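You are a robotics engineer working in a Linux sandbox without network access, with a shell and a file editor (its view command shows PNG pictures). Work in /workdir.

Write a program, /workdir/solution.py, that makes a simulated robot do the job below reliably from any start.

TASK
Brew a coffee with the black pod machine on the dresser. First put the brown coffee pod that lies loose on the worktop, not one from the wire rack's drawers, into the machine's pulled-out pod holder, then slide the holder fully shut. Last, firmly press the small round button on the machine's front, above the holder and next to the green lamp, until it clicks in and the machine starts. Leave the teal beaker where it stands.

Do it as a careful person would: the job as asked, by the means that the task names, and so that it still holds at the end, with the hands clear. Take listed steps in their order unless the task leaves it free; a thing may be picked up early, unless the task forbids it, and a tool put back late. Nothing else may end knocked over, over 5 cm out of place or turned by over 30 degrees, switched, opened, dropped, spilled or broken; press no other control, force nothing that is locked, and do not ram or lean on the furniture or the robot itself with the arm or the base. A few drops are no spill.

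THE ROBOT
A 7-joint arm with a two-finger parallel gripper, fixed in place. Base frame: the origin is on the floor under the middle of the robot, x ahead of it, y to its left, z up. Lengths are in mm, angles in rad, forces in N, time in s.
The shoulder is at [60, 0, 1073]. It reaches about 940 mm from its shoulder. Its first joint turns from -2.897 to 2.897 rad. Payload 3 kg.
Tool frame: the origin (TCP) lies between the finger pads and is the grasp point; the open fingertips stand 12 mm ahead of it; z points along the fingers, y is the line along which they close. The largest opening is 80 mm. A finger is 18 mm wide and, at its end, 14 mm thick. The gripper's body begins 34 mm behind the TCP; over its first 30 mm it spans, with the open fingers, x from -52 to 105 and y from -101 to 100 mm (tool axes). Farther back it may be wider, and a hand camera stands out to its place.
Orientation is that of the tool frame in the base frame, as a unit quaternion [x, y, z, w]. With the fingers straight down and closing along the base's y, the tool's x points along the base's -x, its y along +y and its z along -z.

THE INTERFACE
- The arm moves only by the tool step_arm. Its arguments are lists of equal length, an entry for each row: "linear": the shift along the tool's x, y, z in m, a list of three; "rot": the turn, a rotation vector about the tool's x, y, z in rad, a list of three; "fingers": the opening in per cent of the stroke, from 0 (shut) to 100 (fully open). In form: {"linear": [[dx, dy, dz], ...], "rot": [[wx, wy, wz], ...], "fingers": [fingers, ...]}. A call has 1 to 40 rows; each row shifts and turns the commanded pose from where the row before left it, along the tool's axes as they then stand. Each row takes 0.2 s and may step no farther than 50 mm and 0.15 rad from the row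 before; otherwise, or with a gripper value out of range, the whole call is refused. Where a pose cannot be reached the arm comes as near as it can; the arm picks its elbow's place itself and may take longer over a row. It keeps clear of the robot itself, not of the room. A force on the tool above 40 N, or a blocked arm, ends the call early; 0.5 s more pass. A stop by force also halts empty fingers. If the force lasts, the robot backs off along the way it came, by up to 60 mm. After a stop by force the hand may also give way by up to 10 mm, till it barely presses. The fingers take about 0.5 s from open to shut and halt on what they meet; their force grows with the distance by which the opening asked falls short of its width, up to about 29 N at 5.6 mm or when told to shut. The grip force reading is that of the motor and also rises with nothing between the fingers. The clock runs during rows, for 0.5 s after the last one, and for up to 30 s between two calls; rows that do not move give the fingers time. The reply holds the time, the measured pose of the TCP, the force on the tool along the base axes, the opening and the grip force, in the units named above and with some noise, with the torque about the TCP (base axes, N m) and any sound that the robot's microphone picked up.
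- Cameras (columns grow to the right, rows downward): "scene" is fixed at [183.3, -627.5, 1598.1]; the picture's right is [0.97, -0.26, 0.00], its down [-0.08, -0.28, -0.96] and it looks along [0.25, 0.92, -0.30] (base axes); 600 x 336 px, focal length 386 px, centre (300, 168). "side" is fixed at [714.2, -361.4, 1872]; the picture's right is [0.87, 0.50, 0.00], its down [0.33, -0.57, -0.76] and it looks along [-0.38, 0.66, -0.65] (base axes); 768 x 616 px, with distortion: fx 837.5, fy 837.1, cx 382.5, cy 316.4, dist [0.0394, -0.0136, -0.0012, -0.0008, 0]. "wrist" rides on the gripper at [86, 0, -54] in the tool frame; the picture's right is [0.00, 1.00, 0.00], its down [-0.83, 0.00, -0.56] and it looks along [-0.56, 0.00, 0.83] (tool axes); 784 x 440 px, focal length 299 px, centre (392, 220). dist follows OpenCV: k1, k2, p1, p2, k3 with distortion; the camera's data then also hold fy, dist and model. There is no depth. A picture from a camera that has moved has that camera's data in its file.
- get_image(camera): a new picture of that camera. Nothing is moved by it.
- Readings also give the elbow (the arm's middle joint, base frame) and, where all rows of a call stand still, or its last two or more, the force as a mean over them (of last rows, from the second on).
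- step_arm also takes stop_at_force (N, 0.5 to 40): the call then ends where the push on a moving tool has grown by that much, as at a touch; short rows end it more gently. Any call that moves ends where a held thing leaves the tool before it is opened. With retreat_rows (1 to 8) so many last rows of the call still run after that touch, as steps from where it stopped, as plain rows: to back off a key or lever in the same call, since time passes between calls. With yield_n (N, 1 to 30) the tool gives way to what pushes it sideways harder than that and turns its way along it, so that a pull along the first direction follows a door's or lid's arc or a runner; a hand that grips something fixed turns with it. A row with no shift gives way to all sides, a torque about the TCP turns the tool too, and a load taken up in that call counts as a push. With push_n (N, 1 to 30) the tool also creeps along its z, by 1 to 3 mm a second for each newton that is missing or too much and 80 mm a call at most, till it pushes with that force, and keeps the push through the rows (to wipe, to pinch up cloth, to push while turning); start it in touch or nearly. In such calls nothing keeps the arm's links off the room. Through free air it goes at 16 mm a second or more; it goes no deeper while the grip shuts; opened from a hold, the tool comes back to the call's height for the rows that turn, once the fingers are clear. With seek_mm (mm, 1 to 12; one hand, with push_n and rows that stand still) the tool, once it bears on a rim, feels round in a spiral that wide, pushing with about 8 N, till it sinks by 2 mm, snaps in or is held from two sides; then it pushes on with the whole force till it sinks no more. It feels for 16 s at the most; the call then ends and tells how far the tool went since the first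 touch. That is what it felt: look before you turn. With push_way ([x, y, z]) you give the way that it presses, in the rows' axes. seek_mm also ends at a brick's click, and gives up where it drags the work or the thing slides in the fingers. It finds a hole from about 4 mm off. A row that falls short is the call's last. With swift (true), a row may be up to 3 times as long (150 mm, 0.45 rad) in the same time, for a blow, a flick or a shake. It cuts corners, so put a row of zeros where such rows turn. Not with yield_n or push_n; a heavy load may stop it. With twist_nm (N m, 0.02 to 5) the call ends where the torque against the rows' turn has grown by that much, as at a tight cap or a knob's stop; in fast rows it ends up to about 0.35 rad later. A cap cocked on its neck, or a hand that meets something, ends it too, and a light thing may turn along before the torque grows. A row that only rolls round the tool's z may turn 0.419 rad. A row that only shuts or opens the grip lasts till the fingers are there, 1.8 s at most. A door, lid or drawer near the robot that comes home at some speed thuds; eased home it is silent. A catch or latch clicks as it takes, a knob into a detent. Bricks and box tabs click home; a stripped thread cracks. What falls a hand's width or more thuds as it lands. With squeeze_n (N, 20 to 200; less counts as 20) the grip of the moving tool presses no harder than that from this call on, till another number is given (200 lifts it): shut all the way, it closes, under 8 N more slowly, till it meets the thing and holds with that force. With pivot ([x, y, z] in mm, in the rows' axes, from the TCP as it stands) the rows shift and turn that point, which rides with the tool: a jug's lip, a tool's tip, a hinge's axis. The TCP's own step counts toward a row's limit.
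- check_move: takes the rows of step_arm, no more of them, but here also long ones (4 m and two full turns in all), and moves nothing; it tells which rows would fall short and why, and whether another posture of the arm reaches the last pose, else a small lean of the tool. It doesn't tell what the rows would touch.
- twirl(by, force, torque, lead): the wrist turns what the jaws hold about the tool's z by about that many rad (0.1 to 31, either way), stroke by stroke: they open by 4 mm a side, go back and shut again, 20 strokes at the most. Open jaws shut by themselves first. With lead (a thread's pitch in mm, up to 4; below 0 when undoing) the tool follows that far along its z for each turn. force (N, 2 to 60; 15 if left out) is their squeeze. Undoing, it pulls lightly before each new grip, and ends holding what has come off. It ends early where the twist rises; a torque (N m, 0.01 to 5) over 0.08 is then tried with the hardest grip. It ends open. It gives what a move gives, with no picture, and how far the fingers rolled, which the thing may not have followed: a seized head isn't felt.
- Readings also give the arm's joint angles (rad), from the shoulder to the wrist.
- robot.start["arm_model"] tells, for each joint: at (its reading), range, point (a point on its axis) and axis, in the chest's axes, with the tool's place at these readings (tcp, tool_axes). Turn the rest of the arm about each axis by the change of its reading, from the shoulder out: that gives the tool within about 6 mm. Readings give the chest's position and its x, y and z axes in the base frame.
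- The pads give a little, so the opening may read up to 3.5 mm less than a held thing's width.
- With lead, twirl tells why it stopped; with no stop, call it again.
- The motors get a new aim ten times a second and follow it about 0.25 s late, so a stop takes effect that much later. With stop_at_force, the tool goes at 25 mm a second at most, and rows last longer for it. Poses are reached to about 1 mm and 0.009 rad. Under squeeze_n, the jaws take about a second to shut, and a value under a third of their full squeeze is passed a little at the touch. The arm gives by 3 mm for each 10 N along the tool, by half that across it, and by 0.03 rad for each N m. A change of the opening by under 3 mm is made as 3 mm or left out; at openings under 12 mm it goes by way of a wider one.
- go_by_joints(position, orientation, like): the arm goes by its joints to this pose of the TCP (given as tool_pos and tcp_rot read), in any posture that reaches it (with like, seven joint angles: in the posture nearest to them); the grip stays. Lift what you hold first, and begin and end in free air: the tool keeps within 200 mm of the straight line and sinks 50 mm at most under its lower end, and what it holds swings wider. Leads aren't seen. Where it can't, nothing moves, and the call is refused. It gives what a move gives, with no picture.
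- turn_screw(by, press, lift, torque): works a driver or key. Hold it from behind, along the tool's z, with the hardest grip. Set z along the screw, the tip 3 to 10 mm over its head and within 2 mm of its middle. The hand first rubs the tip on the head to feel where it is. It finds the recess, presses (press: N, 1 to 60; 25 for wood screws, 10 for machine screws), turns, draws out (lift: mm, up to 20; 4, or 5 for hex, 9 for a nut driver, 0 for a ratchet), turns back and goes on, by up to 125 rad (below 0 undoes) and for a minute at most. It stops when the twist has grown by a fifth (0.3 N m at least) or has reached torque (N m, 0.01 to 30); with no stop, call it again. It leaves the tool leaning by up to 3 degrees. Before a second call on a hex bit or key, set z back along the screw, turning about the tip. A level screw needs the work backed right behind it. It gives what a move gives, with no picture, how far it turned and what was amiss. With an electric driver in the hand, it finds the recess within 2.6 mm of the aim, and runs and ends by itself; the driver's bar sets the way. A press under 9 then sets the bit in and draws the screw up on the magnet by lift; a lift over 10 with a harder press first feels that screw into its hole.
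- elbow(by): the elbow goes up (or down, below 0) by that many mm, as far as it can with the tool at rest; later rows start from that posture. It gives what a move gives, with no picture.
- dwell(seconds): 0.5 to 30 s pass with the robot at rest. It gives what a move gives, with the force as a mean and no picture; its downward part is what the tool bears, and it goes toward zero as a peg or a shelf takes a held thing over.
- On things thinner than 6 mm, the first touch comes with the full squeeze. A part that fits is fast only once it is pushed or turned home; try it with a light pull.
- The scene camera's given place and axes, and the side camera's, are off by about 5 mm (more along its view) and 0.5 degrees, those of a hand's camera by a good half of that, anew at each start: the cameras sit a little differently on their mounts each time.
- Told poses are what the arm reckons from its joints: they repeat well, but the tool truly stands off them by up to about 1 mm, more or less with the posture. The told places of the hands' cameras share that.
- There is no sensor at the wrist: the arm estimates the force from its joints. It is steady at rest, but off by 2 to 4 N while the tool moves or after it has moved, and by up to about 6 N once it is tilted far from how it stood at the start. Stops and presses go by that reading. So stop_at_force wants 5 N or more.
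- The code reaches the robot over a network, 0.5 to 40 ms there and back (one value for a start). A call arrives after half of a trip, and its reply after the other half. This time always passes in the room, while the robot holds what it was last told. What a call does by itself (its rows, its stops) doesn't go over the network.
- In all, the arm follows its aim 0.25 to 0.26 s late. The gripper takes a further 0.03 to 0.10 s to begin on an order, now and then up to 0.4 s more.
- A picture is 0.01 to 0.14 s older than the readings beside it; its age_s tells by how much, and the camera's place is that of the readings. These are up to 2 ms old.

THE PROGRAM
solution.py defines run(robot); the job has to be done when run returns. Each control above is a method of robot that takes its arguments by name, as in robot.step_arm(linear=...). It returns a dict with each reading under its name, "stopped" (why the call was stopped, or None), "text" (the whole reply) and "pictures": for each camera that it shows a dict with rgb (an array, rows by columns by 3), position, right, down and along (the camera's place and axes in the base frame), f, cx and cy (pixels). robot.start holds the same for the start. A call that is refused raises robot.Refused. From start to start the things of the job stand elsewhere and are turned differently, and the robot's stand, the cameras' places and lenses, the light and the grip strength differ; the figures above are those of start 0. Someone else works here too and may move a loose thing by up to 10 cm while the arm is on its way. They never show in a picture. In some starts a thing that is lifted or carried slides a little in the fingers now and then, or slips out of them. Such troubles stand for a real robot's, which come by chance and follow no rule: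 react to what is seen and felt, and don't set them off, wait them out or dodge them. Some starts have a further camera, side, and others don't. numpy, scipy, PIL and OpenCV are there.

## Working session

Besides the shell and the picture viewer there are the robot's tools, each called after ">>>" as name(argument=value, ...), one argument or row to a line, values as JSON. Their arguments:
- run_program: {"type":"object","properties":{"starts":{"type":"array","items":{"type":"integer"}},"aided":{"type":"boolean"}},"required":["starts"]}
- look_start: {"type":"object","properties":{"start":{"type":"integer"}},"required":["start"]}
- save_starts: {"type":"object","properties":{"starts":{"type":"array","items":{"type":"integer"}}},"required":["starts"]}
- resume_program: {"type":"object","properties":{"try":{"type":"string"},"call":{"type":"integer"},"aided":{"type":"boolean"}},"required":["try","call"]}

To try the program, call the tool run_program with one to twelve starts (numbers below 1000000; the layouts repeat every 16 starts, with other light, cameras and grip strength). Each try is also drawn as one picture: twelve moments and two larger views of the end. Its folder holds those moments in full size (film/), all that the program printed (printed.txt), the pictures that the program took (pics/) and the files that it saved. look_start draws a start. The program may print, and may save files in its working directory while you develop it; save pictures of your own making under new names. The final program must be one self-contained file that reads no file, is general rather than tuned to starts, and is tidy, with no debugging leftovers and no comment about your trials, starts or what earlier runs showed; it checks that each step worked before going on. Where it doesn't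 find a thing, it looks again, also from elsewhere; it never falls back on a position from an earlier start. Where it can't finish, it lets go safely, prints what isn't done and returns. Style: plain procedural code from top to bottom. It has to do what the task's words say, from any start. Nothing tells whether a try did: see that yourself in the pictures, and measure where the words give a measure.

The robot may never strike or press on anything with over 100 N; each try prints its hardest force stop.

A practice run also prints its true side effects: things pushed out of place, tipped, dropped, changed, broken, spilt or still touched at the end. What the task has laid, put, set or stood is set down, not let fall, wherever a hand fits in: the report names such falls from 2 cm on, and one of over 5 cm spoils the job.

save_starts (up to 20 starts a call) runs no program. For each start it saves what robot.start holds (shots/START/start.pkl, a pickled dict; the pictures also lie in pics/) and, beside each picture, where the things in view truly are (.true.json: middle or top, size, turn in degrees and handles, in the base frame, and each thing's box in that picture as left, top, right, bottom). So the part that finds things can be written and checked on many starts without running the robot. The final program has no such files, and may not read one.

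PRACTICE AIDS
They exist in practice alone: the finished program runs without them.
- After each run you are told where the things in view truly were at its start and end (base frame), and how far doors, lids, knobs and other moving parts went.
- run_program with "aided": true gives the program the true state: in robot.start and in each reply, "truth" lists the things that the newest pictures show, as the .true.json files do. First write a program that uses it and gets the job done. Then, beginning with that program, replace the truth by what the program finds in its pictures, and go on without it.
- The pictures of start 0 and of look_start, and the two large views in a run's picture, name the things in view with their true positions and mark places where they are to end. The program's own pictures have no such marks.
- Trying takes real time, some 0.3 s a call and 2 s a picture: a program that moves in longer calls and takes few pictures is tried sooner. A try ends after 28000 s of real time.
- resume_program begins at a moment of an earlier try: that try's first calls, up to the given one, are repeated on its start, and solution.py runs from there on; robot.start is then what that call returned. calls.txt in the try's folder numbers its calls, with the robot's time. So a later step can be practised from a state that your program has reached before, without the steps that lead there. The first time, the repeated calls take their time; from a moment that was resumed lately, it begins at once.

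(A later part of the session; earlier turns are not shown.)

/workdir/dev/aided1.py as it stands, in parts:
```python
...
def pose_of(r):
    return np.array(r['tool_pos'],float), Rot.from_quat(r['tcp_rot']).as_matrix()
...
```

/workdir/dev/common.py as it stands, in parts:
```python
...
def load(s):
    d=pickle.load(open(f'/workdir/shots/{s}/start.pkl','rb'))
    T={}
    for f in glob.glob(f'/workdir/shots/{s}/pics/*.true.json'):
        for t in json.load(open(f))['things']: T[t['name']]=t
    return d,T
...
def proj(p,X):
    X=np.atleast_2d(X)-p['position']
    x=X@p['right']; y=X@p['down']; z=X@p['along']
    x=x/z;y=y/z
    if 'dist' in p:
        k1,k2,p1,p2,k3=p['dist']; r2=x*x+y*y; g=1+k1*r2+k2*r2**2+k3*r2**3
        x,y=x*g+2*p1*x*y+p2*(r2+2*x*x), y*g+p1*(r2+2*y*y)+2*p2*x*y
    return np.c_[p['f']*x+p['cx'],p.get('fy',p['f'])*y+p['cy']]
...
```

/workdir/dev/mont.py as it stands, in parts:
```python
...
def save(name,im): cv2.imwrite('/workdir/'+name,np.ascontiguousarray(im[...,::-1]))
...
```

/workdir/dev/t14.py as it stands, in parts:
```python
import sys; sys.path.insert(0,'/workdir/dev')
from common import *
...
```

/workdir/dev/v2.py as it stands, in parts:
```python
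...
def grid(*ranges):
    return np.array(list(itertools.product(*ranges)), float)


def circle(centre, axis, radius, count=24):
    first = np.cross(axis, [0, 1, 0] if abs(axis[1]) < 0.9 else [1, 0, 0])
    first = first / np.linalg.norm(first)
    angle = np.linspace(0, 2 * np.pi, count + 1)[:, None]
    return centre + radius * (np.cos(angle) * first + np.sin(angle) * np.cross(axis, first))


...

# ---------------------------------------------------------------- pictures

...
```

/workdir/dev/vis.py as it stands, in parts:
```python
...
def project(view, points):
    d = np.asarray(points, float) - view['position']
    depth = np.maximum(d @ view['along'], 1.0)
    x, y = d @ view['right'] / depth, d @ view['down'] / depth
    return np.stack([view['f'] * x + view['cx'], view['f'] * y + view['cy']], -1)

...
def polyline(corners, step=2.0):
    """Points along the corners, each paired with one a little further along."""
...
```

>>> run_program(
  starts=[0,14],
)

```text
start 0: the program ran to its end; ended at 87 s after 78 calls; force stops 0; side effects: none; picture: runs/010_start0/film.png
truly, at the start (base frame, mm): coffee pod middle [401.0, 282.0, 925.0], turned 118.0 degrees; coffee machine holder top [570.0, 103.0, 1256.0], turned -135.0 degrees; pod holder middle [561.0, 94.0, 1268.0], slid to 85.0 (shut 0.0, open 85.0); coffee button middle [620.0, 111.0, 1344.0], slid to -0.0 (shut 0.0, open 3.0)
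truly, at the end (base frame, mm): coffee pod middle [637.0, 174.0, 1271.0], turned 147.0 degrees; coffee machine holder top [630.0, 163.0, 1256.0], turned -135.0 degrees; pod holder middle [621.0, 155.0, 1268.0], slid to 0.0 (shut 0.0, open 85.0); coffee button middle [621.0, 111.0, 1344.0], slid to -0.0 (shut 0.0, open 3.0); espresso beaker middle [629.0, 163.0, 1154.0], turned -135.0 degrees; pod coffee machine middle [707.0, 240.0, 1235.0], turned -45.0 degrees; mug middle [718.0, 308.0, 1536.0], turned -39.0 degrees; mug middle [814.0, 208.0, 1536.0], turned -48.0 degrees; coffee pod middle [608.0, 141.0, 1022.0], turned -135.0 degrees; coffee pod middle [658.0, 92.0, 1022.0], turned -135.0 degrees
truly, parts that move: pod holder slides from 0 (shut) to 85 (open) mm: 85 at the start, -0 to 85 on the way, 0 at the end; coffee button slides from 0 (shut) to 3 (open) mm: -0 at the start, -0 to 3 on the way, -0 at the end; right china cupboard door turns from 0 (shut) to 100 (open) degrees: 0 at the start, 0 to 0 on the way, 0 at the end; upper pod drawer slides from 0 (shut) to 200 (open) mm: 0 at the start, 0 to 0 on the way, 0 at the end; tea light drawer slides from 0 (shut) to 205 (open) mm: 0 at the start, 0 to 0 on the way, 0 at the end; lower pod drawer slides from 0 (shut) to 200 (open) mm: 0 at the start, 0 to 0 on the way, 0 at the end; battery drawer slides from 0 (shut) to 394 (open) mm: 0 at the start, 0 to 0 on the way, 0 at the end
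DBG mount [-1.  -1.2 -1.4] 0.77
DBG mount [-0.8 -1.2 -1.5] 0.79
DBG machine [ 620.19  112.13 1344.37    0.77    0.  ] [0.76 0.33]
DBG elbow [0.517, -0.419, -0.562] [0.265, -0.368, -0.396] 1.1
DBG machine [ 39.03 -29.56  88.05   0.01  -0.33] [0.8  0.77]
DBG fits [0.97 0.75 0.73 0.95 0.88]
DBG found [   7.5  246.5 -331. ] [0. 0. 1.] 0.97
DBG grip [-30.  25.  25.   0.] 0.4
DBG elbow [0.044, -0.555, 0.745] [0.29, -0.471, 0.466] 1.1
DBG fits [1.05 0.75 0.95 0.97 0.81]
DBG elbow [0.164, -0.346, 0.592] [0.557, -0.291, 0.127] 1.3
DBG fits [0.92 0.65 0.73 0.75 0.64]
DBG fits [0.97 0.69 0.82 0.83 0.71]
DBG pod [   6.   246.1 -331. ] [0. 0. 1.] 0.97
DBG width 44.5
DBG elbow [1.1, -0.182, -0.393] [1.1, -0.182, -0.391] 0.8
DBG elbow [1.077, -0.62, -0.368] [0.906, -0.59, -0.258] 1.0
DBG elbow [0.883, -0.391, -0.602] [0.632, -0.34, -0.417] 1.2
DBG held [ -4.3   0.  -17.2] 4.3 0.79
DBG lowered [-0.2 -0.2 48.4] 44.5
DBG seated [10.67  3.    0.  ] 0.85
DBG pushed [ 0.1 -1.8 19.4] heard: click None [-9.  -0.4  0.9]
DBG elbow [0.621, -0.44, -0.634] [0.463, -0.398, -0.536] 1.0
DBG machine [ 39.83 -29.84  88.23   0.    86.56] [0.8  0.92]
DBG pressed [ 25.6 -31.1  90.1] heard: click None [-11.9  -1.6  -0.6]
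DBG lamp 224 85.0
The coffee is brewing.

start 14: the program ran to its end; ended at 162 s after 178 calls; force stops 0; side effects: none; picture: runs/010_start14/film.png
truly, at the start (base frame, mm): coffee pod middle [673.0, -486.0, 925.0], turned 102.0 degrees; coffee machine holder top [370.0, -476.0, 1256.0], turned 90.0 degrees; pod holder middle [370.0, -464.0, 1268.0], slid to 85.0 (shut 0.0, open 85.0); coffee button middle [340.0, -517.0, 1344.0], slid to -0.0 (shut 0.0, open 3.0); mug middle [135.0, -725.0, 1536.0], turned -176.0 degrees
truly, at the end (base frame, mm): coffee pod middle [619.0, -503.0, 929.0], turned 55.0 degrees; coffee machine holder top [370.0, -476.0, 1256.0], turned 90.0 degrees; pod holder middle [370.0, -464.0, 1268.0], slid to 85.0 (shut 0.0, open 85.0); coffee button middle [340.0, -517.0, 1344.0], slid to -0.0 (shut 0.0, open 3.0); espresso beaker middle [370.0, -560.0, 1154.0], turned 90.0 degrees; pod coffee machine middle [370.0, -670.0, 1235.0], turned 180.0 degrees; mug middle [410.0, -726.0, 1536.0], turned -174.0 degrees; coffee pod middle [370.0, -530.0, 1022.0], turned 90.0 degrees; coffee pod middle [300.0, -530.0, 1022.0], turned 90.0 degrees
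truly, parts that move: pod holder slides from 0 (shut) to 85 (open) mm: 85 at the start, 85 to 85 on the way, 85 at the end; coffee button slides from 0 (shut) to 3 (open) mm: -0 at the start, -0 to -0 on the way, -0 at the end; upper pod drawer slides from 0 (shut) to 200 (open) mm: 0 at the start, 0 to 0 on the way, 0 at the end; tea light drawer slides from 0 (shut) to 205 (open) mm: 0 at the start, 0 to 0 on the way, 0 at the end; battery drawer slides from 0 (shut) to 394 (open) mm: 0 at the start, 0 to 0 on the way, 0 at the end; lower pod drawer slides from 0 (shut) to 200 (open) mm: 0 at the start, 0 to 0 on the way, 0 at the end; right china cupboard door turns from 0 (shut) to 100 (open) degrees: 0 at the start, 0 to 0 on the way, 0 at the end; clothes peg drawer slides from 0 (shut) to 205 (open) mm: 0 at the start, 0 to 0 on the way, 0 at the end
p [354.  25. -48.   2.] 3.7
DBG fits [0.94 0.86 0.87 1.13 0.99]
DBG fits [1.01 0.87 1.04 1.27 1.27]
DBG fits [0.99 0.89 0.98 1.22 1.22]
DBG pod [  11.4  268.5 -327.1] [-0.96  0.12  0.26] 1.22
DBG width 44.5
DBG put 330 150.0
DBG down [-0.6  0.1  2. ] 44.5
DBG fits [0.88 0.69 0.73 0.82 0.84]
DBG found [  -1.2  328.  -331. ] [0. 0. 1.] 0.88
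DBG grip [30. 25. 25.  0.] 0.0
DBG fits [1.05 0.75 0.82 0.96 0.95]
DBG fits [0.93 0.67 0.68 0.74 0.75]
DBG fits [0.98 0.7  0.73 0.83 0.83]
DBG pod [  -2.   330.6 -331. ] [0. 0. 1.] 0.98
DBG width 44.5
DBG travel failed [ 50. 265.  88.] True None [  50.  265. -271.]
DBG carry ended [  50.  265. -271.] 44.5 None
DBG fits [0.51 0.51 0.59 0.7  0.56]
DBG found [  36.5  274.6 -327.1] [-0.67  0.69  0.26] 0.7
DBG grip [314.  25. -48.   2.] 4.4
DBG fits [0.93 0.84 1.11 1.11 0.86]
DBG fits [1.01 0.86 1.25 1.25 1.  ]
DBG fits [0.97 0.87 1.2  1.2  0.95]
DBG pod [  34.9  279.2 -327.1] [-0.71  0.66  0.26] 1.2
DBG width 44.5
DBG put 330 -120.0
DBG elbow [-0.164, 0.733, -0.508] [-0.281, 0.695, -0.349] 1.0
DBG down [-0.  -0.5  1.2] 44.5
DBG elbow [-0.187, 0.056, -0.379] [-0.188, 0.056, -0.379] 0.8
DBG fits [0.82 0.66 0.7  0.83 0.84]
DBG found [   0.   325.9 -331. ] [0. 0. 1.] 0.82
DBG grip [30. 25. 25.  0.] 0.0
DBG elbow [-0.347, 0.649, -0.36] [-0.347, 0.649, -0.36] 0.8
DBG fits [1.05 0.75 0.81 0.99 1.  ]
DBG fits [0.91 0.66 0.68 0.76 0.78]
DBG fits [0.96 0.69 0.72 0.84 0.86]
DBG pod [  -0.6  328.5 -331. ] [0. 0. 1.] 0.96
DBG width 44.7
DBG elbow [-0.279, 0.754, -0.553] [-0.389, 0.717, -0.403] 1.0
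DBG travel failed [ 50. 265.  88.] True None [  51.  265. -271.]
DBG carry ended [  51.  265. -271.] 44.7 None
DBG elbow [-0.204, 0.058, -0.358] [-0.204, 0.059, -0.358] 0.8
DBG fits [0.79 0.76 0.72 0.94 0.94]
DBG found [  27.6  245.8 -327.1] [-0.8  -0.54  0.26] 0.94
DBG elbow [-0.208, 0.065, -0.36] [-0.208, 0.065, -0.36] 0.9
DBG fits [0.78 0.75 0.71 0.93 0.93]
DBG found [  28.   245.9 -327.1] [-0.82 -0.5   0.26] 0.93
DBG elbow [-0.208, 0.065, -0.36] [-0.208, 0.065, -0.36] 0.8
DBG fits [0.78 0.75 0.71 0.94 0.94]
DBG found [  27.8  245.9 -327.1] [-0.81 -0.52  0.26] 0.94
DBG elbow [-0.204, 0.058, -0.358] [-0.204, 0.058, -0.358] 0.8
DBG fits [0.79 0.76 0.71 0.94 0.94]
DBG found [  27.7  245.9 -327.1] [-0.81 -0.52  0.26] 0.94
DBG elbow [-0.208, 0.065, -0.36] [-0.208, 0.065, -0.36] 0.8
DBG fits [0.81 0.77 0.72 0.95 0.95]
DBG found [  27.2  245.8 -327.1] [-0.8  -0.54  0.26] 0.95
Not done: put the pod into the holder, shut the holder, start the machine
```

```bash
cd /workdir && ls runs/010_start14/film | head -20 && cat > dev/t15.py <<'E'
import sys; sys.path.insert(0,'/workdir/dev')
from common import *; from mont import *; from base import pose_of
from vis import polyline
def box(a,b):
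    L=[]
    for i in range(3):
        for u in(0,1):
            for w in(0,1):
                p=np.array(a,float); j,k=[x for x in range(3) if x!=i]
                p[j]=(a,b)[u][j]; p[k]=(a,b)[w][k]; q=p.copy(); q[i]=b[i]; L.append([p,q])
    return L
ims=[]
for s in range(16):
    d,T=load(s); p,R=pose_of(d)
    for cam in('side','scene'):
        if cam not in d['pictures']: continue
        v=d['pictures'][cam]; c=p+R@[20,0,-90]; z=(c-v['position'])@v['along']; u=proj(v,c)[0]
        h,w=v['rgb'].shape[:2]
        if z<0 or not(60<u[0]<w-60 and 50<u[1]<h-50): continue
        e=(v['position']-c)@R; e/=np.linalg.norm(e)
        k=380/(330*v['f']/z); A=np.array([[k,0,190-k*u[0]],[0,k,190-k*u[1]]])
        im=cv2.warpAffine(v['rgb'],A,(380,380),flags=cv2.INTER_CUBIC)
        for L in box((-52,-101,-70),(105,101,-34)):
            for q in proj(v,p+polyline(L,6)[:,0]@R.T)@A[:,:2].T+A[:,2]: cv2.circle(im,tuple(np.round(q).astype(int)),1,(0,255,0),-1)
        cv2.putText(im,'%d %s'%(s,e.round(1)),(3,15),0,0.5,(255,255,0),1)
        ims.append((k,im))
ims=[i for k,i in sorted(ims,key=lambda x:x[0])][:8]
save('c1.png',grid(ims,4))
E
python dev/t15.py
```

```text
00_0s.png
01_12s.png
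02_30s.png
03_41s.png
04_55s.png
05_69s.png
06_88s.png
07_99s.png
08_113s.png
09_128s.png
10_152s.png
11_162s.png
```

View /workdir/c1.png

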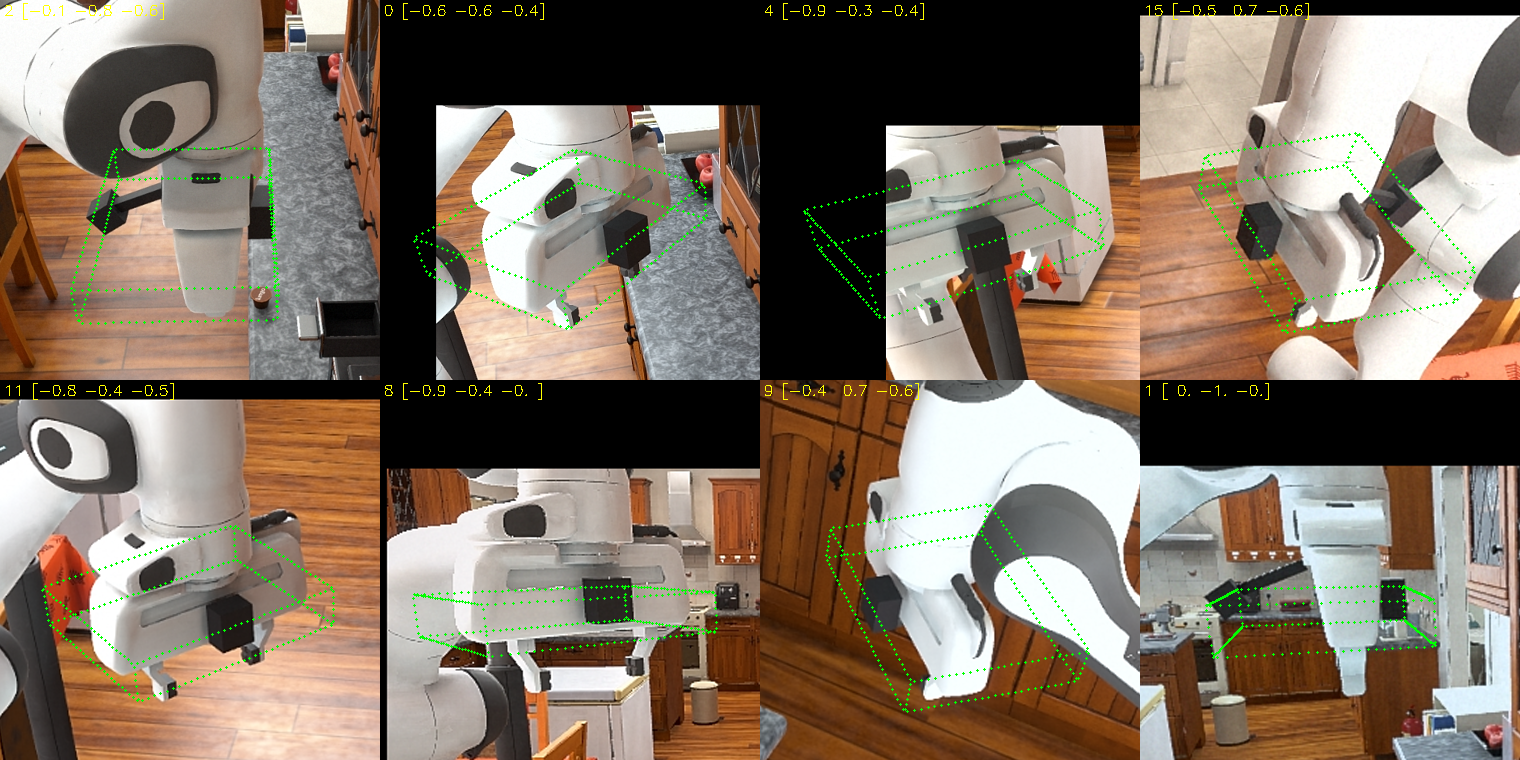

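```bash
cd /workdir && wc -l solution.py && cat solution.py
```

```text
763 solution.py
"""Brew a coffee: put the loose pod into the holder, slide the holder shut, press the button.

Lengths are in mm. Once the machine is found, all places are in its frame: the origin is the middle
of the pulled-out holder's floor, x points into the machine, y to its left and z up.
"""
import itertools
from types import SimpleNamespace

import cv2
import numpy as np
from scipy.ndimage import map_coordinates
from scipy.spatial.transform import Rotation

# The machine.
BUTTON = np.array([39.5, -30.0, 88.0])
BUTTON_RADIUS = 9.0
LAMP = np.array([44.0, 40.0, 88.0])
BEAKER = np.array([84.0, 0.0, -102.0])
PLATE = np.array([[-42, 32.8, -6], [-42, 32.8, 41], [-42, -32.8, 41], [-42, -32.8, -6]])
TAB_TIP = np.array([-70.0, 0.0, 17.0])
HOLDER_TRAVEL = 85.0
HOLDER_DEPTH = 32.0

# What stands round it, as boxes given by two corners.
WORKTOP = np.array([[-137, -330, -400], [450, 1300, -346]], float)
FURNITURE = np.array([
    [[8, -137, -346], [385, 137, -166]],     # wire rack
    [[-12, -45, -346], [8, 45, -190]],       # its handles
    [[19, -75, -166], [370, 75, -145]],      # drip tray
    [[39, -72, -145], [370, 72, 124]],       # machine and beaker
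    [[-70, -34, -9], [45, 34, 39]],          # holder
    [[173, 160, -346], [450, 1300, 800]],    # china cupboard
    [[145, 220, -290], [175, 1300, 800]],    # its knobs
    [[150, -330, 165], [450, 170, 800]],     # wall cabinet
], float)

# The pod: circles round its axis as (radius, height over its middle).
POD_CIRCLES = np.array([[22.5, 15], [22.5, 12], [19.5, 12], [15.5, -15]])
POD_RADIUS = 22.5
POD_HEIGHT = 30.0
POD_LYING_TILT = np.radians(75)

# The hand, in tool axes.
HAND_BOXES = np.array([
    [[-52, -101, -70], [105, 101, -34]],     # body and camera
    [[-55, -60, -220], [90, 60, -70]],       # wrist
    [[-10, -54, -34], [10, 54, 12]],         # fingers
], float)
PAD_EDGE = np.array([[11.1, 8.0, 9.1], [11.1, 8.0, -4.5], [-6.6, 8.0, -4.5]])
FINGER_REACH = 14.7
OPEN, SHUT = 100, 0

UP = np.array([0.0, 0.0, 1.0])
GRIP_TILT = np.radians(25)
LOW_TILTS = np.radians([25, 12, 0, -15, -32, -48])
GRIP_HEIGHT = 17.5
CARRY_HEIGHT = 88.0


# ---------------------------------------------------------------- geometry

def turn_about_z(angle):
    return Rotation.from_rotvec([0, 0, angle]).as_matrix()


def hand_axes(yaw, tilt):
    """Tool axes with the fingers leaning forward from straight down by tilt, facing along yaw."""
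    s, c = np.sin(tilt), np.cos(tilt)
    return turn_about_z(yaw) @ np.array([[-c, 0, s], [0, 1, 0], [-s, 0, -c]])


def grid(*ranges):
    return np.array(list(itertools.product(*ranges)), float)


def circle(centre, axis, radius, count=24):
    first = np.cross(axis, [0, 1, 0] if abs(axis[1]) < 0.9 else [1, 0, 0])
    first = first / np.linalg.norm(first)
    angle = np.linspace(0, 2 * np.pi, count + 1)[:, None]
    return centre + radius * (np.cos(angle) * first + np.sin(angle) * np.cross(axis, first))


def outline(corners, step):
    """Points along a line through the corners, each paired with a point 1 mm further along it."""
    pairs = []
    for a, b in zip(corners[:-1], corners[1:]):
        length = np.linalg.norm(b - a)
        count = max(1, round(length / step))
        points = a + np.outer((np.arange(count) + 0.5) / count, b - a)
        pairs.append(np.stack([points, points + (b - a) / length], 1))
    return np.concatenate(pairs)


def box_surface(low, high, step=14):
    points = grid(*[np.linspace(a, b, 2 + int((b - a) / step)) for a, b in zip(low, high)])
    return points[((points == low) | (points == high)).any(1)]


HAND_POINTS = np.concatenate([box_surface(*box) for box in HAND_BOXES])


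def clearance(position, axes, boxes=FURNITURE):
    """Least distance of the hand from the boxes; below zero where it would be inside one."""
    points = position + HAND_POINTS @ axes.T
    beyond = np.maximum(boxes[:, None, 0] - points, points - boxes[:, None, 1])
    return (np.linalg.norm(np.maximum(beyond, 0), axis=-1) + np.minimum(beyond.max(-1), 0)).min()


def climb(score, start, steps, rounds):
    """Pattern search for the highest score, which rates an array of guesses at once."""
    best, steps = np.array(start, float), np.array(steps, float)
    moves = grid(*[(0, -1, 1)] * len(best))
    for _ in range(rounds):
        for _ in range(12):
            scores = score(best + moves * steps)
            pick = np.argmax(scores)
            best = best + moves[pick] * steps
            if pick == 0:
                break
        steps = steps / 2
    return best, scores[pick]


# ---------------------------------------------------------------- motion

def tool_pose(arm):
    axes = Rotation.from_quat(arm.reading["tcp_rot"]).as_matrix()
    return (np.array(arm.reading["tool_pos"]) - arm.origin) @ arm.axes, arm.axes.T @ axes


def between(start, goal, step, turn):
    """Poses that lead straight from start to goal, no more than step and turn apart."""
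    shift = np.asarray(goal[0]) - start[0]
    twist = Rotation.from_matrix(start[1].T @ goal[1]).as_rotvec()
    count = int(np.ceil(max(1, np.linalg.norm(shift) / step, np.linalg.norm(twist) / turn)))
    return [(start[0] + shift * k / count, start[1] @ Rotation.from_rotvec(twist * k / count).as_matrix())
            for k in range(1, count + 1)]


def rows_for(start, poses, fingers):
    linear, rot = [], []
    for before, after in zip([start] + poses, poses):
        linear.append(((after[0] - before[0]) @ before[1] / 1000).tolist())
        rot.append(Rotation.from_matrix(before[1].T @ after[1]).as_rotvec().tolist())
    return {"linear": linear, "rot": rot, "fingers": [fingers] * len(poses)}


def move(arm, position, axes, step=35, settle=1, **options):
    """Go straight to the pose, step mm a row, and tell whether the hand got there."""
    poses = between(tool_pose(arm), (position, axes), step, 0.12)
    poses += poses[-1:] * settle
    arm.heard = ""
    for first in range(0, len(poses), 40):
        arm.reading = arm.robot.step_arm(**rows_for(tool_pose(arm), poses[first:first + 40], arm.fingers), **options)
        arm.heard += " ".join(line for line in arm.reading["text"].splitlines() if line.startswith("heard"))
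        if arm.reading["stopped"]:
            return False
    return np.linalg.norm(tool_pose(arm)[0] - position) < 5


def raise_elbow(arm):
    """Keep the elbow from drifting sideways, where it would use up the shoulder's range."""
    if abs(arm.reading["joint angles"][2]) > 0.35:
        before = arm.reading
        arm.reading = arm.robot.elbow(by=200)
        print("DBG elbow", before["joint angles"][:3], arm.reading["joint angles"][:3], round(arm.reading["time"] - before["time"], 1))


def set_fingers(arm, opening):
    arm.fingers = opening
    arm.reading = arm.robot.step_arm(linear=[[0, 0, 0]] * 3, rot=[[0, 0, 0]] * 3, fingers=[opening] * 3)


def in_reach(arm, stations):
    poses = [tool_pose(arm)]
    for station in stations:
        poses += between(poses[-1], station, 200, 0.6)
    return "would fall short" not in arm.robot.check_move(**rows_for(poses[0], poses[1:], arm.fingers))


def route_clearance(start, stations):
    poses = [start]
    for station in stations:
        poses += between(poses[-1], station, 20, 0.15)
    return min(clearance(*pose) for pose in poses)


def plan_route(arm, position, axes, beyond=()):
    """Stations that lead to the pose clear of the furniture, with the poses beyond in reach too."""
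    start, goal = tool_pose(arm), (np.asarray(position, float), axes)
    needed = min(15, clearance(*start) - 1, clearance(*goal) - 1)
    routes = [[goal]]
    for x in (-60, -120, -190):
        back = [(np.array([min(x, p[0]), p[1], p[2]]), r) for p, r in (start, goal)]
        high, low = sorted((start, goal), key=lambda pose: -pose[0][2])
        corner = (np.array([min(x, low[0][0]), low[0][1], high[0][2]]), low[1])
        routes += [[corner, goal], [back[1], goal], [back[0], back[1], goal], [back[0], corner, back[1], goal]]
    clear = (route for route in routes if route_clearance(start, route) >= needed)
    return next((route for route in itertools.islice(clear, 2) if in_reach(arm, route + list(beyond))), None)


def travel(arm, position, axes, step=35):
    route = plan_route(arm, position, axes)
    if route is None or not all(move(arm, *station, step=step) for station in route):
        print("DBG travel failed", np.round(position), route is None, arm.reading["stopped"], tool_pose(arm)[0].round())
        return False
    raise_elbow(arm)
    return True


# ---------------------------------------------------------------- pictures

def project(view, points):
    offset = np.asarray(points, float) - view["position"]
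    depth = np.maximum(offset @ view["along"], 1.0)
    return np.stack([view["f"] * (offset @ view["right"]) / depth + view["cx"],
                     view["f"] * (offset @ view["down"]) / depth + view["cy"]], -1)


def rays(view, pixels):
    x, y = (pixels[..., :1] - view["cx"]) / view["f"], (pixels[..., 1:] - view["cy"]) / view["f"]
    return x * view["right"] + y * view["down"] + view["along"]


def reframed(view, origin, axes):
    moved = {name: np.asarray(view[name]) @ axes for name in ("right", "down", "along")}
    return {**view, **moved, "position": (np.asarray(view["position"]) - origin) @ axes}


def look(arm):
    """A picture of the hand camera, with the camera's corrected place in the working frame."""
    view = reframed(arm.robot.get_image(camera="wrist")["pictures"]["wrist"], arm.origin, arm.axes)
    position, axes = tool_pose(arm)
    view["position"] = view["position"] + axes @ arm.mount
    view["finger_row"] = int(project(view, position + axes @ [14, 0, 14])[1])
    return view


def red_shade(view, blur):
    return cv2.GaussianBlur(np.log(view["rgb"][..., 0].astype(np.float32) + 12), (0, 0), blur)


def edge_score(view, shade, edges, blur):
    """How clearly the picture is brighter on the right of the edges than on their left, up to 1."""
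    pixels = project(view, edges)
    at, along = pixels[..., 0, :], pixels[..., 1, :] - pixels[..., 0, :]
    across = 1.3 * blur * along[..., ::-1] * [-1, 1] / (np.linalg.norm(along, axis=-1, keepdims=True) + 1e-9)
    right, left = (map_coordinates(shade, [p[..., 1], p[..., 0]], order=1, mode="nearest")
                   for p in (at + across, at - across))
    return np.tanh(1.5 * (right - left)).mean(-1)


def mount_error(view, pose, width):
    """Where the hand camera truly sits, in tool axes, from the edges of the finger pads."""
    pad = PAD_EDGE + [0, width / 2, 0]
    edges = np.concatenate([outline(pad * [1, -1, 1], 1), outline(pad[::-1], 1)])
    guesses = grid(*[np.arange(-9, 9.1, 1.5)] * 3)
    for blur in (3, 1):
        shade = red_shade(view, blur)

        def score(shifts):
            return edge_score(view, shade, pose[0] + (edges - shifts[:, None, None]) @ pose[1].T, blur)

        shift, quality = climb(score, guesses[np.argmax(score(guesses))], [blur / 3] * 3, 3)
        guesses = shift[None]
    return shift, quality


# ---------------------------------------------------------------- finding the machine

def teal_blobs(view):
    """Middles and areas of the teal patches in a picture."""
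    red, green, blue = cv2.GaussianBlur(view["rgb"].astype(np.float32), (0, 0), 1).transpose(2, 0, 1)
    teal = (green > 1.45 * red + 8) & (blue > 1.3 * red + 8) & (green > 0.8 * blue)
    _, _, stats, middles = cv2.connectedComponentsWithStats(teal.astype(np.uint8))
    return [(middle, area) for middle, area in zip(middles[1:], stats[1:, cv2.CC_STAT_AREA]) if area >= 25]


def find_beaker(views):
    """The point where the sight lines of two beaker-sized teal patches meet best."""
    sightings = [(view, middle, area) for view in views for middle, area in teal_blobs(view)]
    best, best_rating = None, 0
    for pair in itertools.combinations(sightings, 2):
        eyes = np.array([view["position"] for view, _, _ in pair], float)
        lines = np.array([rays(view, middle) for view, middle, _ in pair])
        if np.linalg.norm(np.cross(*(lines / np.linalg.norm(lines, axis=1, keepdims=True)))) < 0.15:
            continue
        depths = np.linalg.lstsq(lines.T * [1, -1], eyes[1] - eyes[0], rcond=None)[0]
        ends = eyes + depths[:, None] * lines
        areas = [area * (depth / view["f"]) ** 2 for (view, _, area), depth in zip(pair, depths)]
        gap = np.linalg.norm(ends[0] - ends[1])
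        if depths.min() > 100 and gap < 50 and 400 < min(areas) and max(areas) < 16000:
            rating = min(areas) / (gap + 15)
            if rating > best_rating:
                best, best_rating = ends.mean(0), rating
    return best


BUTTON_EDGE = outline(circle(BUTTON, np.array([1.0, 0, 0]), BUTTON_RADIUS, 16), 4)
PLATE_EDGE = outline(PLATE, 4)
FRONT_VIEW = (np.array([-75.0, 0, 115]), hand_axes(0, np.radians(30)))


def placed(edges, guesses):
    """The edges for each guess of the button's place and the machine's yaw."""
    turns = Rotation.from_rotvec(np.outer(guesses[:, 3], UP)).as_matrix()
    edges = np.broadcast_to(edges - BUTTON, (len(guesses),) + edges.shape[-3:])
    return np.einsum("gij,gnkj->gnki", turns, edges) + guesses[:, None, None, :3]


def refine_machine(views, guesses, from_front, turning=True):
    """Improve the best guess of (button x, y, z, yaw, slide); None unless button and plate show there.

    The plate has a dark ground only from the front. With such a view last, the slide is fitted too.
    """
    for blur in (3, 1.8, 1):
        shaded = [(view, red_shade(view, blur)) for view in views]

        def scores(trials):
            button = placed(BUTTON_EDGE, trials)
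            plate = placed(PLATE_EDGE + trials[:, 4, None, None, None] * [1, 0, 0], trials)
            return np.array([np.mean([edge_score(*pair, button, blur) for pair in shaded], 0),
                             np.mean([edge_score(*pair, plate, blur) for pair in shaded[-1 if from_front else 0:]], 0)])

        steps = np.array([0.7, 0.7, 0.7, 0.01 * turning, 0.7 * from_front]) * blur
        start = guesses[np.argmax(scores(guesses).sum(0))]
        guesses = climb(lambda trials: [2, 1] @ scores(trials), start, steps, 4)[0][None]
    print("DBG machine", guesses[0].round(2), scores(guesses)[:, 0].round(2))
    return guesses[0] if scores(guesses).min() > 0.2 else None


def search_machine(views, beaker, heading):
    """Look for the button above the beaker, then for the yaw at which the plate shows below it."""
    spots = beaker + (BUTTON - BEAKER) * UP + grid(range(-80, 81, 4), range(-80, 81, 4), range(-40, 61, 4))
    guesses = np.c_[spots, np.tile([heading, 0], (len(spots), 1))]
    edges = placed(BUTTON_EDGE[::2], guesses)
    scores = np.min([edge_score(view, red_shade(view, 3), edges, 3) for view in views], 0)
    spots = spots[np.argsort(-scores)[:40]]
    yaws = heading + np.radians(np.arange(-70, 71, 2))
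    return refine_machine(views, np.array([[*spot, yaw, 0] for spot in spots for yaw in yaws]), from_front=False)
< truncated lines 343-454 >
...ef pod_match(patch, centre, axis):
    """How well a pod in this pose covers what is brown, and its lid what is lettered; about 1 at best."""
    turn = Rotation.align_vectors([axis], [UP])[0].as_matrix()
    pixels = np.round(16 * project(patch, centre + POD_POINTS @ turn.T)).clip(-1e5, 1e5).astype(np.int32)
    body, lid = np.zeros((2,) + patch["body"].shape, np.uint8)
    for mask, part in ((body, pixels[:2]), (body, pixels[2:]), (lid, pixels[:1])):
        cv2.fillConvexPoly(mask, cv2.convexHull(part.reshape(-1, 2)), 1, shift=4)
    lid_shows = (patch["position"] - centre) @ axis > POD_HEIGHT / 2
    return (patch["body"][body > 0].sum() + lid_shows * patch["lid"][lid > 0].sum()) / 5000


def fit_pod(patches, pose_for, guesses, steps):
    def score(trials):
        return np.mean([[pod_match(patch, *pose_for(*trial)) for trial in trials] for patch in patches], 0)

    values, match = climb(score, guesses[np.argmax(score(guesses))], steps, 4)
    centre, axis = pose_for(*values)
    return SimpleNamespace(centre=centre, axis=axis, match=match)


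def brown_on(view, surface):
    """How much browner than the surface each pixel is; not a number where the surface doesn't show."""
    free, brown = open_surface(view, surface), brownness(view)
    return np.where(free, brown - np.median(brown[free] if free.any() else 0), np.nan).astype(np.float32)


def see_pod(*views):
    """The pod that lies loose in these pictures, upright, upside down or on its side; or None."""
    level, view = WORKTOP[1, 2], views[-1]
    browns = [brown_on(each, WORKTOP) for each in views]
    blobs = cv2.morphologyEx((browns[-1] > 0.22).astype(np.uint8), cv2.MORPH_CLOSE, np.ones((7, 7)))
    _, _, stats, middles = cv2.connectedComponentsWithStats(blobs)
    pods = []
    for area, middle in zip(stats[1:, cv2.CC_STAT_AREA], middles[1:]):
        line = rays(view, middle)
        depth = (level + POD_HEIGHT / 2 - view["position"][2]) / line[2]
        if not 300 < area * (depth / view["f"]) ** 2 < 4000:
            continue
        x, y, _ = centre = view["position"] + depth * line
        patches = [pod_patch(each, brown, centre) for each, brown in zip(views, browns)]
        for tilt in (0, np.pi):
            pods.append(fit_pod(patches, lambda a, b: resting_pod(a, b, level, tilt, 0), [[x, y]], [4, 4]))
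        for first in range(0, 360, 120):
            guesses = grid([x - 4, x + 4], [y - 4, y + 4], np.radians(np.arange(first, first + 120, 30)))
            pods.append(fit_pod(patches, lambda a, b, c: resting_pod(a, b, level, POD_LYING_TILT, c), guesses, [3, 3, 0.2]))
        if max(pod.match for pod in pods[-5:]) > 0.3:
            print("DBG fits", np.round([pod.match for pod in pods[-5:]], 2))
    return max((pod for pod in pods if pod.match > 0.3), key=lambda pod: pod.match + 0.04 * pod.axis[2], default=None)


def see_held_pod(arm):
    """Where the pod sits between the fingers, seen against the dark machine; or None."""
    view, position = look(arm), tool_pose(arm)[0]

    def pose_for(ahead, up, lean):
        axis = np.array([np.sin(lean), 0, np.cos(lean)])
        return position + [ahead, 0, up] - GRIP_HEIGHT * axis, axis

    patch = pod_patch(view, brownness(view) - 0.05, pose_for(0, 0, 0)[0])
    pod = fit_pod([patch], pose_for, grid([0], [0, -5], np.radians(np.arange(-60, 61, 15))), [2, 2, 0.1])
    print("DBG held", (pod.centre - position).round(1), np.degrees(np.arcsin(pod.axis[0])).round(1), pod.match.round(2))
    return pod if pod.match > 0.5 else None


def pod_is_seated(arm):
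    """Whether the pod's lid is seen lying level in the holder, at the height of a pod on its floor."""
    view = look(arm)
    lid = outline(circle(POD_HEIGHT * UP, -UP, POD_RADIUS - 1, 32), 5)
    places = grid(np.arange(-14, 15) + arm.slide, range(-8, 9), [0])
    scores = edge_score(view, red_shade(view, 1.5), lid + places[:, None, None], 1.5)
    print("DBG seated", places[scores.argmax()], scores.max().round(2))
    return scores.max() > 0.5


# ---------------------------------------------------------------- handling the pod

def holding(arm):
    return arm.fingers == SHUT and arm.reading["width"] > 20


def search_pod(arm):
    """Look over the worktop, from one place after another, until the pod shows."""
    for x, y, yaw in ((-170, 170, 0.35), (-190, -120, -0.3), (-170, 420, 0.5), (-170, 300, -0.3), (-170, 600, 0.8)):
        if travel(arm, [x, y, 70], hand_axes(yaw, np.radians(5))):
            pod = see_pod(look(arm))
            if pod is not None:
                return pod
    return None


def grip_for(pod, yaw, tilt):
    """How the hand would hold the pod at this yaw and tilt, and the tilt that would then right it best."""
    axes = hand_axes(yaw, tilt)
    if pod.axis[2] > 0.9:
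        spot = pod.centre + GRIP_HEIGHT * UP
    elif pod.axis[2] < -0.9:
        spot = pod.centre + 8 * UP
    else:
        spot = pod.centre + POD_CIRCLES[:2, 1].mean() * pod.axis - 3 * axes[:, 2]
    held_axis = pod.axis @ axes
    righting = max(LOW_TILTS, key=lambda other: hand_axes(0, other)[2] @ held_axis)
    return SimpleNamespace(spot=spot, axes=axes, yaw=yaw, tilt=tilt, away=UP if tilt > 0 else -axes[:, 2], righting=righting,
                           held_centre=(pod.centre - spot) @ axes, held_axis=held_axis,
                           lean=np.arccos(np.clip(hand_axes(0, righting)[2] @ held_axis, -1, 1)),
                           ready=pod.axis[2] > 0.9 and tilt == GRIP_TILT)


def turn_from(angle, other):
    return abs((angle - other + np.pi) % (2 * np.pi) - np.pi)


def outward_yaw(arm, place):
    shoulder = (np.array(arm.reading["chest position"]) - arm.origin) @ arm.axes
    return np.arctan2(*(place - shoulder)[1::-1])


def choose_grip(arm, pod):
    """The handiest grip that is clear of the furniture and within reach, or None."""
    if abs(pod.axis[2]) > 0.9:
        yaws = np.radians(np.arange(-180, 180, 10))
    else:
        yaws = np.arctan2(pod.axis[1], pod.axis[0]) + np.radians([0, 180, 8, -8, 188, 172])
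    easy_yaw = outward_yaw(arm, pod.centre) / 2

    def cost(grip):
        room = min(clearance(grip.spot + height * grip.away, grip.axes) for height in (0, 50, 100))
        awkward = turn_from(grip.yaw, easy_yaw) + 10 * abs(grip.held_axis[1])
        return awkward + 4 * grip.lean + 3 * (not grip.ready) + max(0, 20 - room) / 5 if room > 2 else np.inf

    grips = [grip_for(pod, yaw, tilt) for yaw in yaws for tilt in LOW_TILTS]
    costs = np.array([cost(grip) for grip in grips])
    for index in np.argsort(costs)[:min(40, np.isfinite(costs).sum())]:
        grip = grips[index]
        if plan_route(arm, grip.spot + 100 * grip.away, grip.axes, beyond=[(grip.spot, grip.axes)]):
            print("DBG grip", np.degrees([grip.yaw, grip.tilt, grip.righting, grip.lean]).round(), costs[index].round(1))
            return grip
    return None


def close_in(arm, pod):
    """Come down over the pod, looking twice on the way; the grip for it once it lies as planned for."""
    for _ in range(6):
        grip = choose_grip(arm, pod)
        if grip is None:
            return None
        planned, views = pod, []
        for height, tolerance in ((100, 20), (42, 9)):
            if not travel(arm, grip.spot + height * grip.away, grip.axes):
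                return None
            views.append(look(arm))
            before, pod = pod, see_pod(views[-1])
            if pod is None:
                return None
            if np.linalg.norm(pod.centre - before.centre) > tolerance:
                print("DBG moved", height, pod.centre.round(1))
                break
        else:
            pod = see_pod(*views) or pod
            print("DBG pod", pod.centre.round(1), pod.axis.round(2), pod.match.round(2))
            if pod.axis @ planned.axis > np.cos(np.radians(12)):
                return grip_for(pod, grip.yaw, grip.tilt)
    return None


def take(arm, grip):
    """Shut the fingers on the pod and lift it; they open again unless they hold it across its middle."""
    move(arm, grip.spot + 34 * grip.away, grip.axes)
    if move(arm, grip.spot, grip.axes, step=5, stop_at_force=9):
        set_fingers(arm, SHUT)
        print("DBG width", arm.reading["width"])
        if not (42 if grip.ready else 30) < arm.reading["width"] < 47.5:
            set_fingers(arm, OPEN)
    else:
        print("DBG take stopped", (tool_pose(arm)[0] - grip.spot).round(1), arm.reading["stopped"])
    move(arm, tool_pose(arm)[0] + 45 * UP, grip.axes, step=10)
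    return holding(arm)


def put_down(arm, grip):
    """Turn the held pod toward upright and set it on a roomy part of the worktop."""
    for y in sorted((330, 400, -230), key=lambda y: abs(y - grip.spot[1])):
        centre = resting_pod(0, y, WORKTOP[1, 2], grip.lean, 0)[0]
        easy_yaw = outward_yaw(arm, centre)
        for yaw in sorted(np.radians(np.arange(-180, 180, 15)), key=lambda yaw: turn_from(yaw, easy_yaw)):
            axes = hand_axes(yaw, grip.righting)
            spot, away = centre - axes @ grip.held_centre, UP if grip.righting > 0 else -axes[:, 2]
            stations = [(spot, axes), (spot + 60 * away, axes)]
            if min(clearance(*pose) for pose in stations) < 20 or not plan_route(arm, spot + 45 * UP, axes, stations):
                continue
            print("DBG put", y, np.degrees(yaw).round())
            if travel(arm, spot + 45 * UP, axes, step=20) and move(arm, spot + 6 * UP, axes, step=5, stop_at_force=9):
                move(arm, spot - UP, axes, step=1, stop_at_force=5)
            if holding(arm) and tool_pose(arm)[0][2] > spot[2] + 15:
                continue
            print("DBG down", (tool_pose(arm)[0] - spot).round(1), arm.reading["width"])
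            set_fingers(arm, OPEN)
            move(arm, tool_pose(arm)[0] + 60 * away, axes, step=10)
            return True
    return False


def carry_to_holder(arm):
    """Bring the pod over the holder, keeping it above the worktop and away from its edge."""
    side = 1 if tool_pose(arm)[0][1] > -100 else -1
    axes = hand_axes(0, GRIP_TILT)
    for place in ([50, 265 * side, WORKTOP[1, 2] + 75], [50, 265 * side, CARRY_HEIGHT],
                  [-4, 190 * side, CARRY_HEIGHT], [-4, 0, CARRY_HEIGHT]):
        if not (travel(arm, place, axes, step=20) and holding(arm)):
            print("DBG carry ended", tool_pose(arm)[0].round(), arm.reading["width"], arm.reading["stopped"])
            return False
    return True


def set_in_holder(arm):
    """Lower the pod until the fingers rest on the holder's walls, and let go."""
    position, axes = tool_pose(arm)
    pod = see_held_pod(arm)
    x = arm.slide - 4 - (0 if pod is None else np.clip(pod.centre[0] - position[0], -8, 8))
    on_walls = HOLDER_DEPTH + FINGER_REACH
    move(arm, [x, 0, on_walls + 25], axes, step=10)
    for goal, step in ((on_walls + 8, 4), (on_walls - 3, 1), (on_walls - 3, 1)):
        if holding(arm) and tool_pose(arm)[0][2] > on_walls + 3.5:
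            move(arm, [x, 0, goal], axes, step=step, stop_at_force=5)
    print("DBG lowered", tool_pose(arm)[0].round(1), arm.reading["width"])
    if holding(arm) and tool_pose(arm)[0][2] < on_walls + 5:
        set_fingers(arm, 70)
    move(arm, [x, 0, CARRY_HEIGHT], axes, step=10)


def load_pod(arm):
    for _ in range(10):
        set_fingers(arm, OPEN)
        pod = search_pod(arm)
        if pod is None:
            return False
        print("DBG found", pod.centre.round(1), pod.axis.round(2), pod.match.round(2))
        grip = close_in(arm, pod)
        if grip is None or not take(arm, grip):
            continue
        if not grip.ready:
            put_down(arm, grip)
        elif carry_to_holder(arm):
            set_in_holder(arm)
            if pod_is_seated(arm):
                return True
    return False


# ---------------------------------------------------------------- holder and button

def shut_holder(arm):
    """Push the holder's tab with the shut fingertips until the catch takes and the holder is seen home."""
    axes = hand_axes(0, np.radians(45))
    touching = TAB_TIP - [13.5, 0, -2]
    for extra in (1.5, 4, 7):
        set_fingers(arm, SHUT)
        ready = touching + [arm.slide - 18, 0, 0]
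        if not (move(arm, [-105, 0, CARRY_HEIGHT], axes) and move(arm, [-105, 0, ready[2]], axes) and move(arm, ready, axes, step=10)):
            return False
        if move(arm, touching + [max(arm.slide, HOLDER_TRAVEL - 16), 0, 0], axes, step=5, stop_at_force=15):
            move(arm, touching + [HOLDER_TRAVEL + extra, 0, 0], axes, step=1.5, settle=3, stop_at_force=20)
        print("DBG pushed", tool_pose(arm)[0].round(1), arm.heard, arm.reading["stopped"], np.round(np.array(arm.reading["contact_force"]) @ arm.axes, 1))
        move(arm, [-105, 0, ready[2] + 10], axes, step=20)
        move(arm, [-105, 0, CARRY_HEIGHT], axes)
        set_fingers(arm, OPEN)
        if survey_machine(arm, turning=False) and arm.slide > HOLDER_TRAVEL - 4.5:
            return True
    return False


def lamp_is_lit(arm):
    view = look(arm)
    column, row = project(view, LAMP).astype(int)
    patch = cv2.GaussianBlur(view["rgb"][row - 12:row + 13, column - 12:column + 13, 1], (0, 0), 1)
    print("DBG lamp", patch.max(), np.median(patch))
    return patch.max() > max(140, 2 * np.median(patch))


def start_machine(arm):
    """Press the button home in one stroke. Each press switches the machine, so the lamp has the last word."""
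    axes = hand_axes(0, np.radians(55))
    touching = BUTTON - [15, 0, 0]
    depth = 6
    for _ in range(5):
        set_fingers(arm, SHUT)
        if not (move(arm, touching - [30, 0, 0], axes) and move(arm, touching - [6, 0, 0], axes, step=8)):
            return False
        move(arm, touching + [depth, 0, 0], axes, step=2, settle=2, stop_at_force=25)
        clicked = "click" in arm.heard
        print("DBG pressed", tool_pose(arm)[0].round(1), arm.heard, arm.reading["stopped"], np.round(np.array(arm.reading["contact_force"]) @ arm.axes, 1))
        move(arm, touching - [30, 0, 0], axes, step=10)
        move(arm, *FRONT_VIEW)
        if lamp_is_lit(arm) and clicked:
            return True
        if not clicked:
            depth += 2
            set_fingers(arm, OPEN)
            survey_machine(arm, turning=False)
    return False


def run(robot):
    np.set_printoptions(precision=2, suppress=True)  # DBG
    arm = SimpleNamespace(robot=robot, reading=robot.start, heard="", fingers=OPEN,
                          origin=np.zeros(3), axes=np.eye(3), mount=np.zeros(3), slide=0.0)
    steps = [(locate_machine, "find the machine"), (load_pod, "put the pod into the holder"),
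             (shut_holder, "shut the holder"), (start_machine, "start the machine")]
    while steps and steps[0][0](arm):
        steps.pop(0)
    if len(steps) < 4:
        travel(arm, [-160, 0, 150], hand_axes(0, np.radians(20)))
    print("Not done: " + ", ".join(name for _, name in steps) if steps else "The coffee is brewing.")
```

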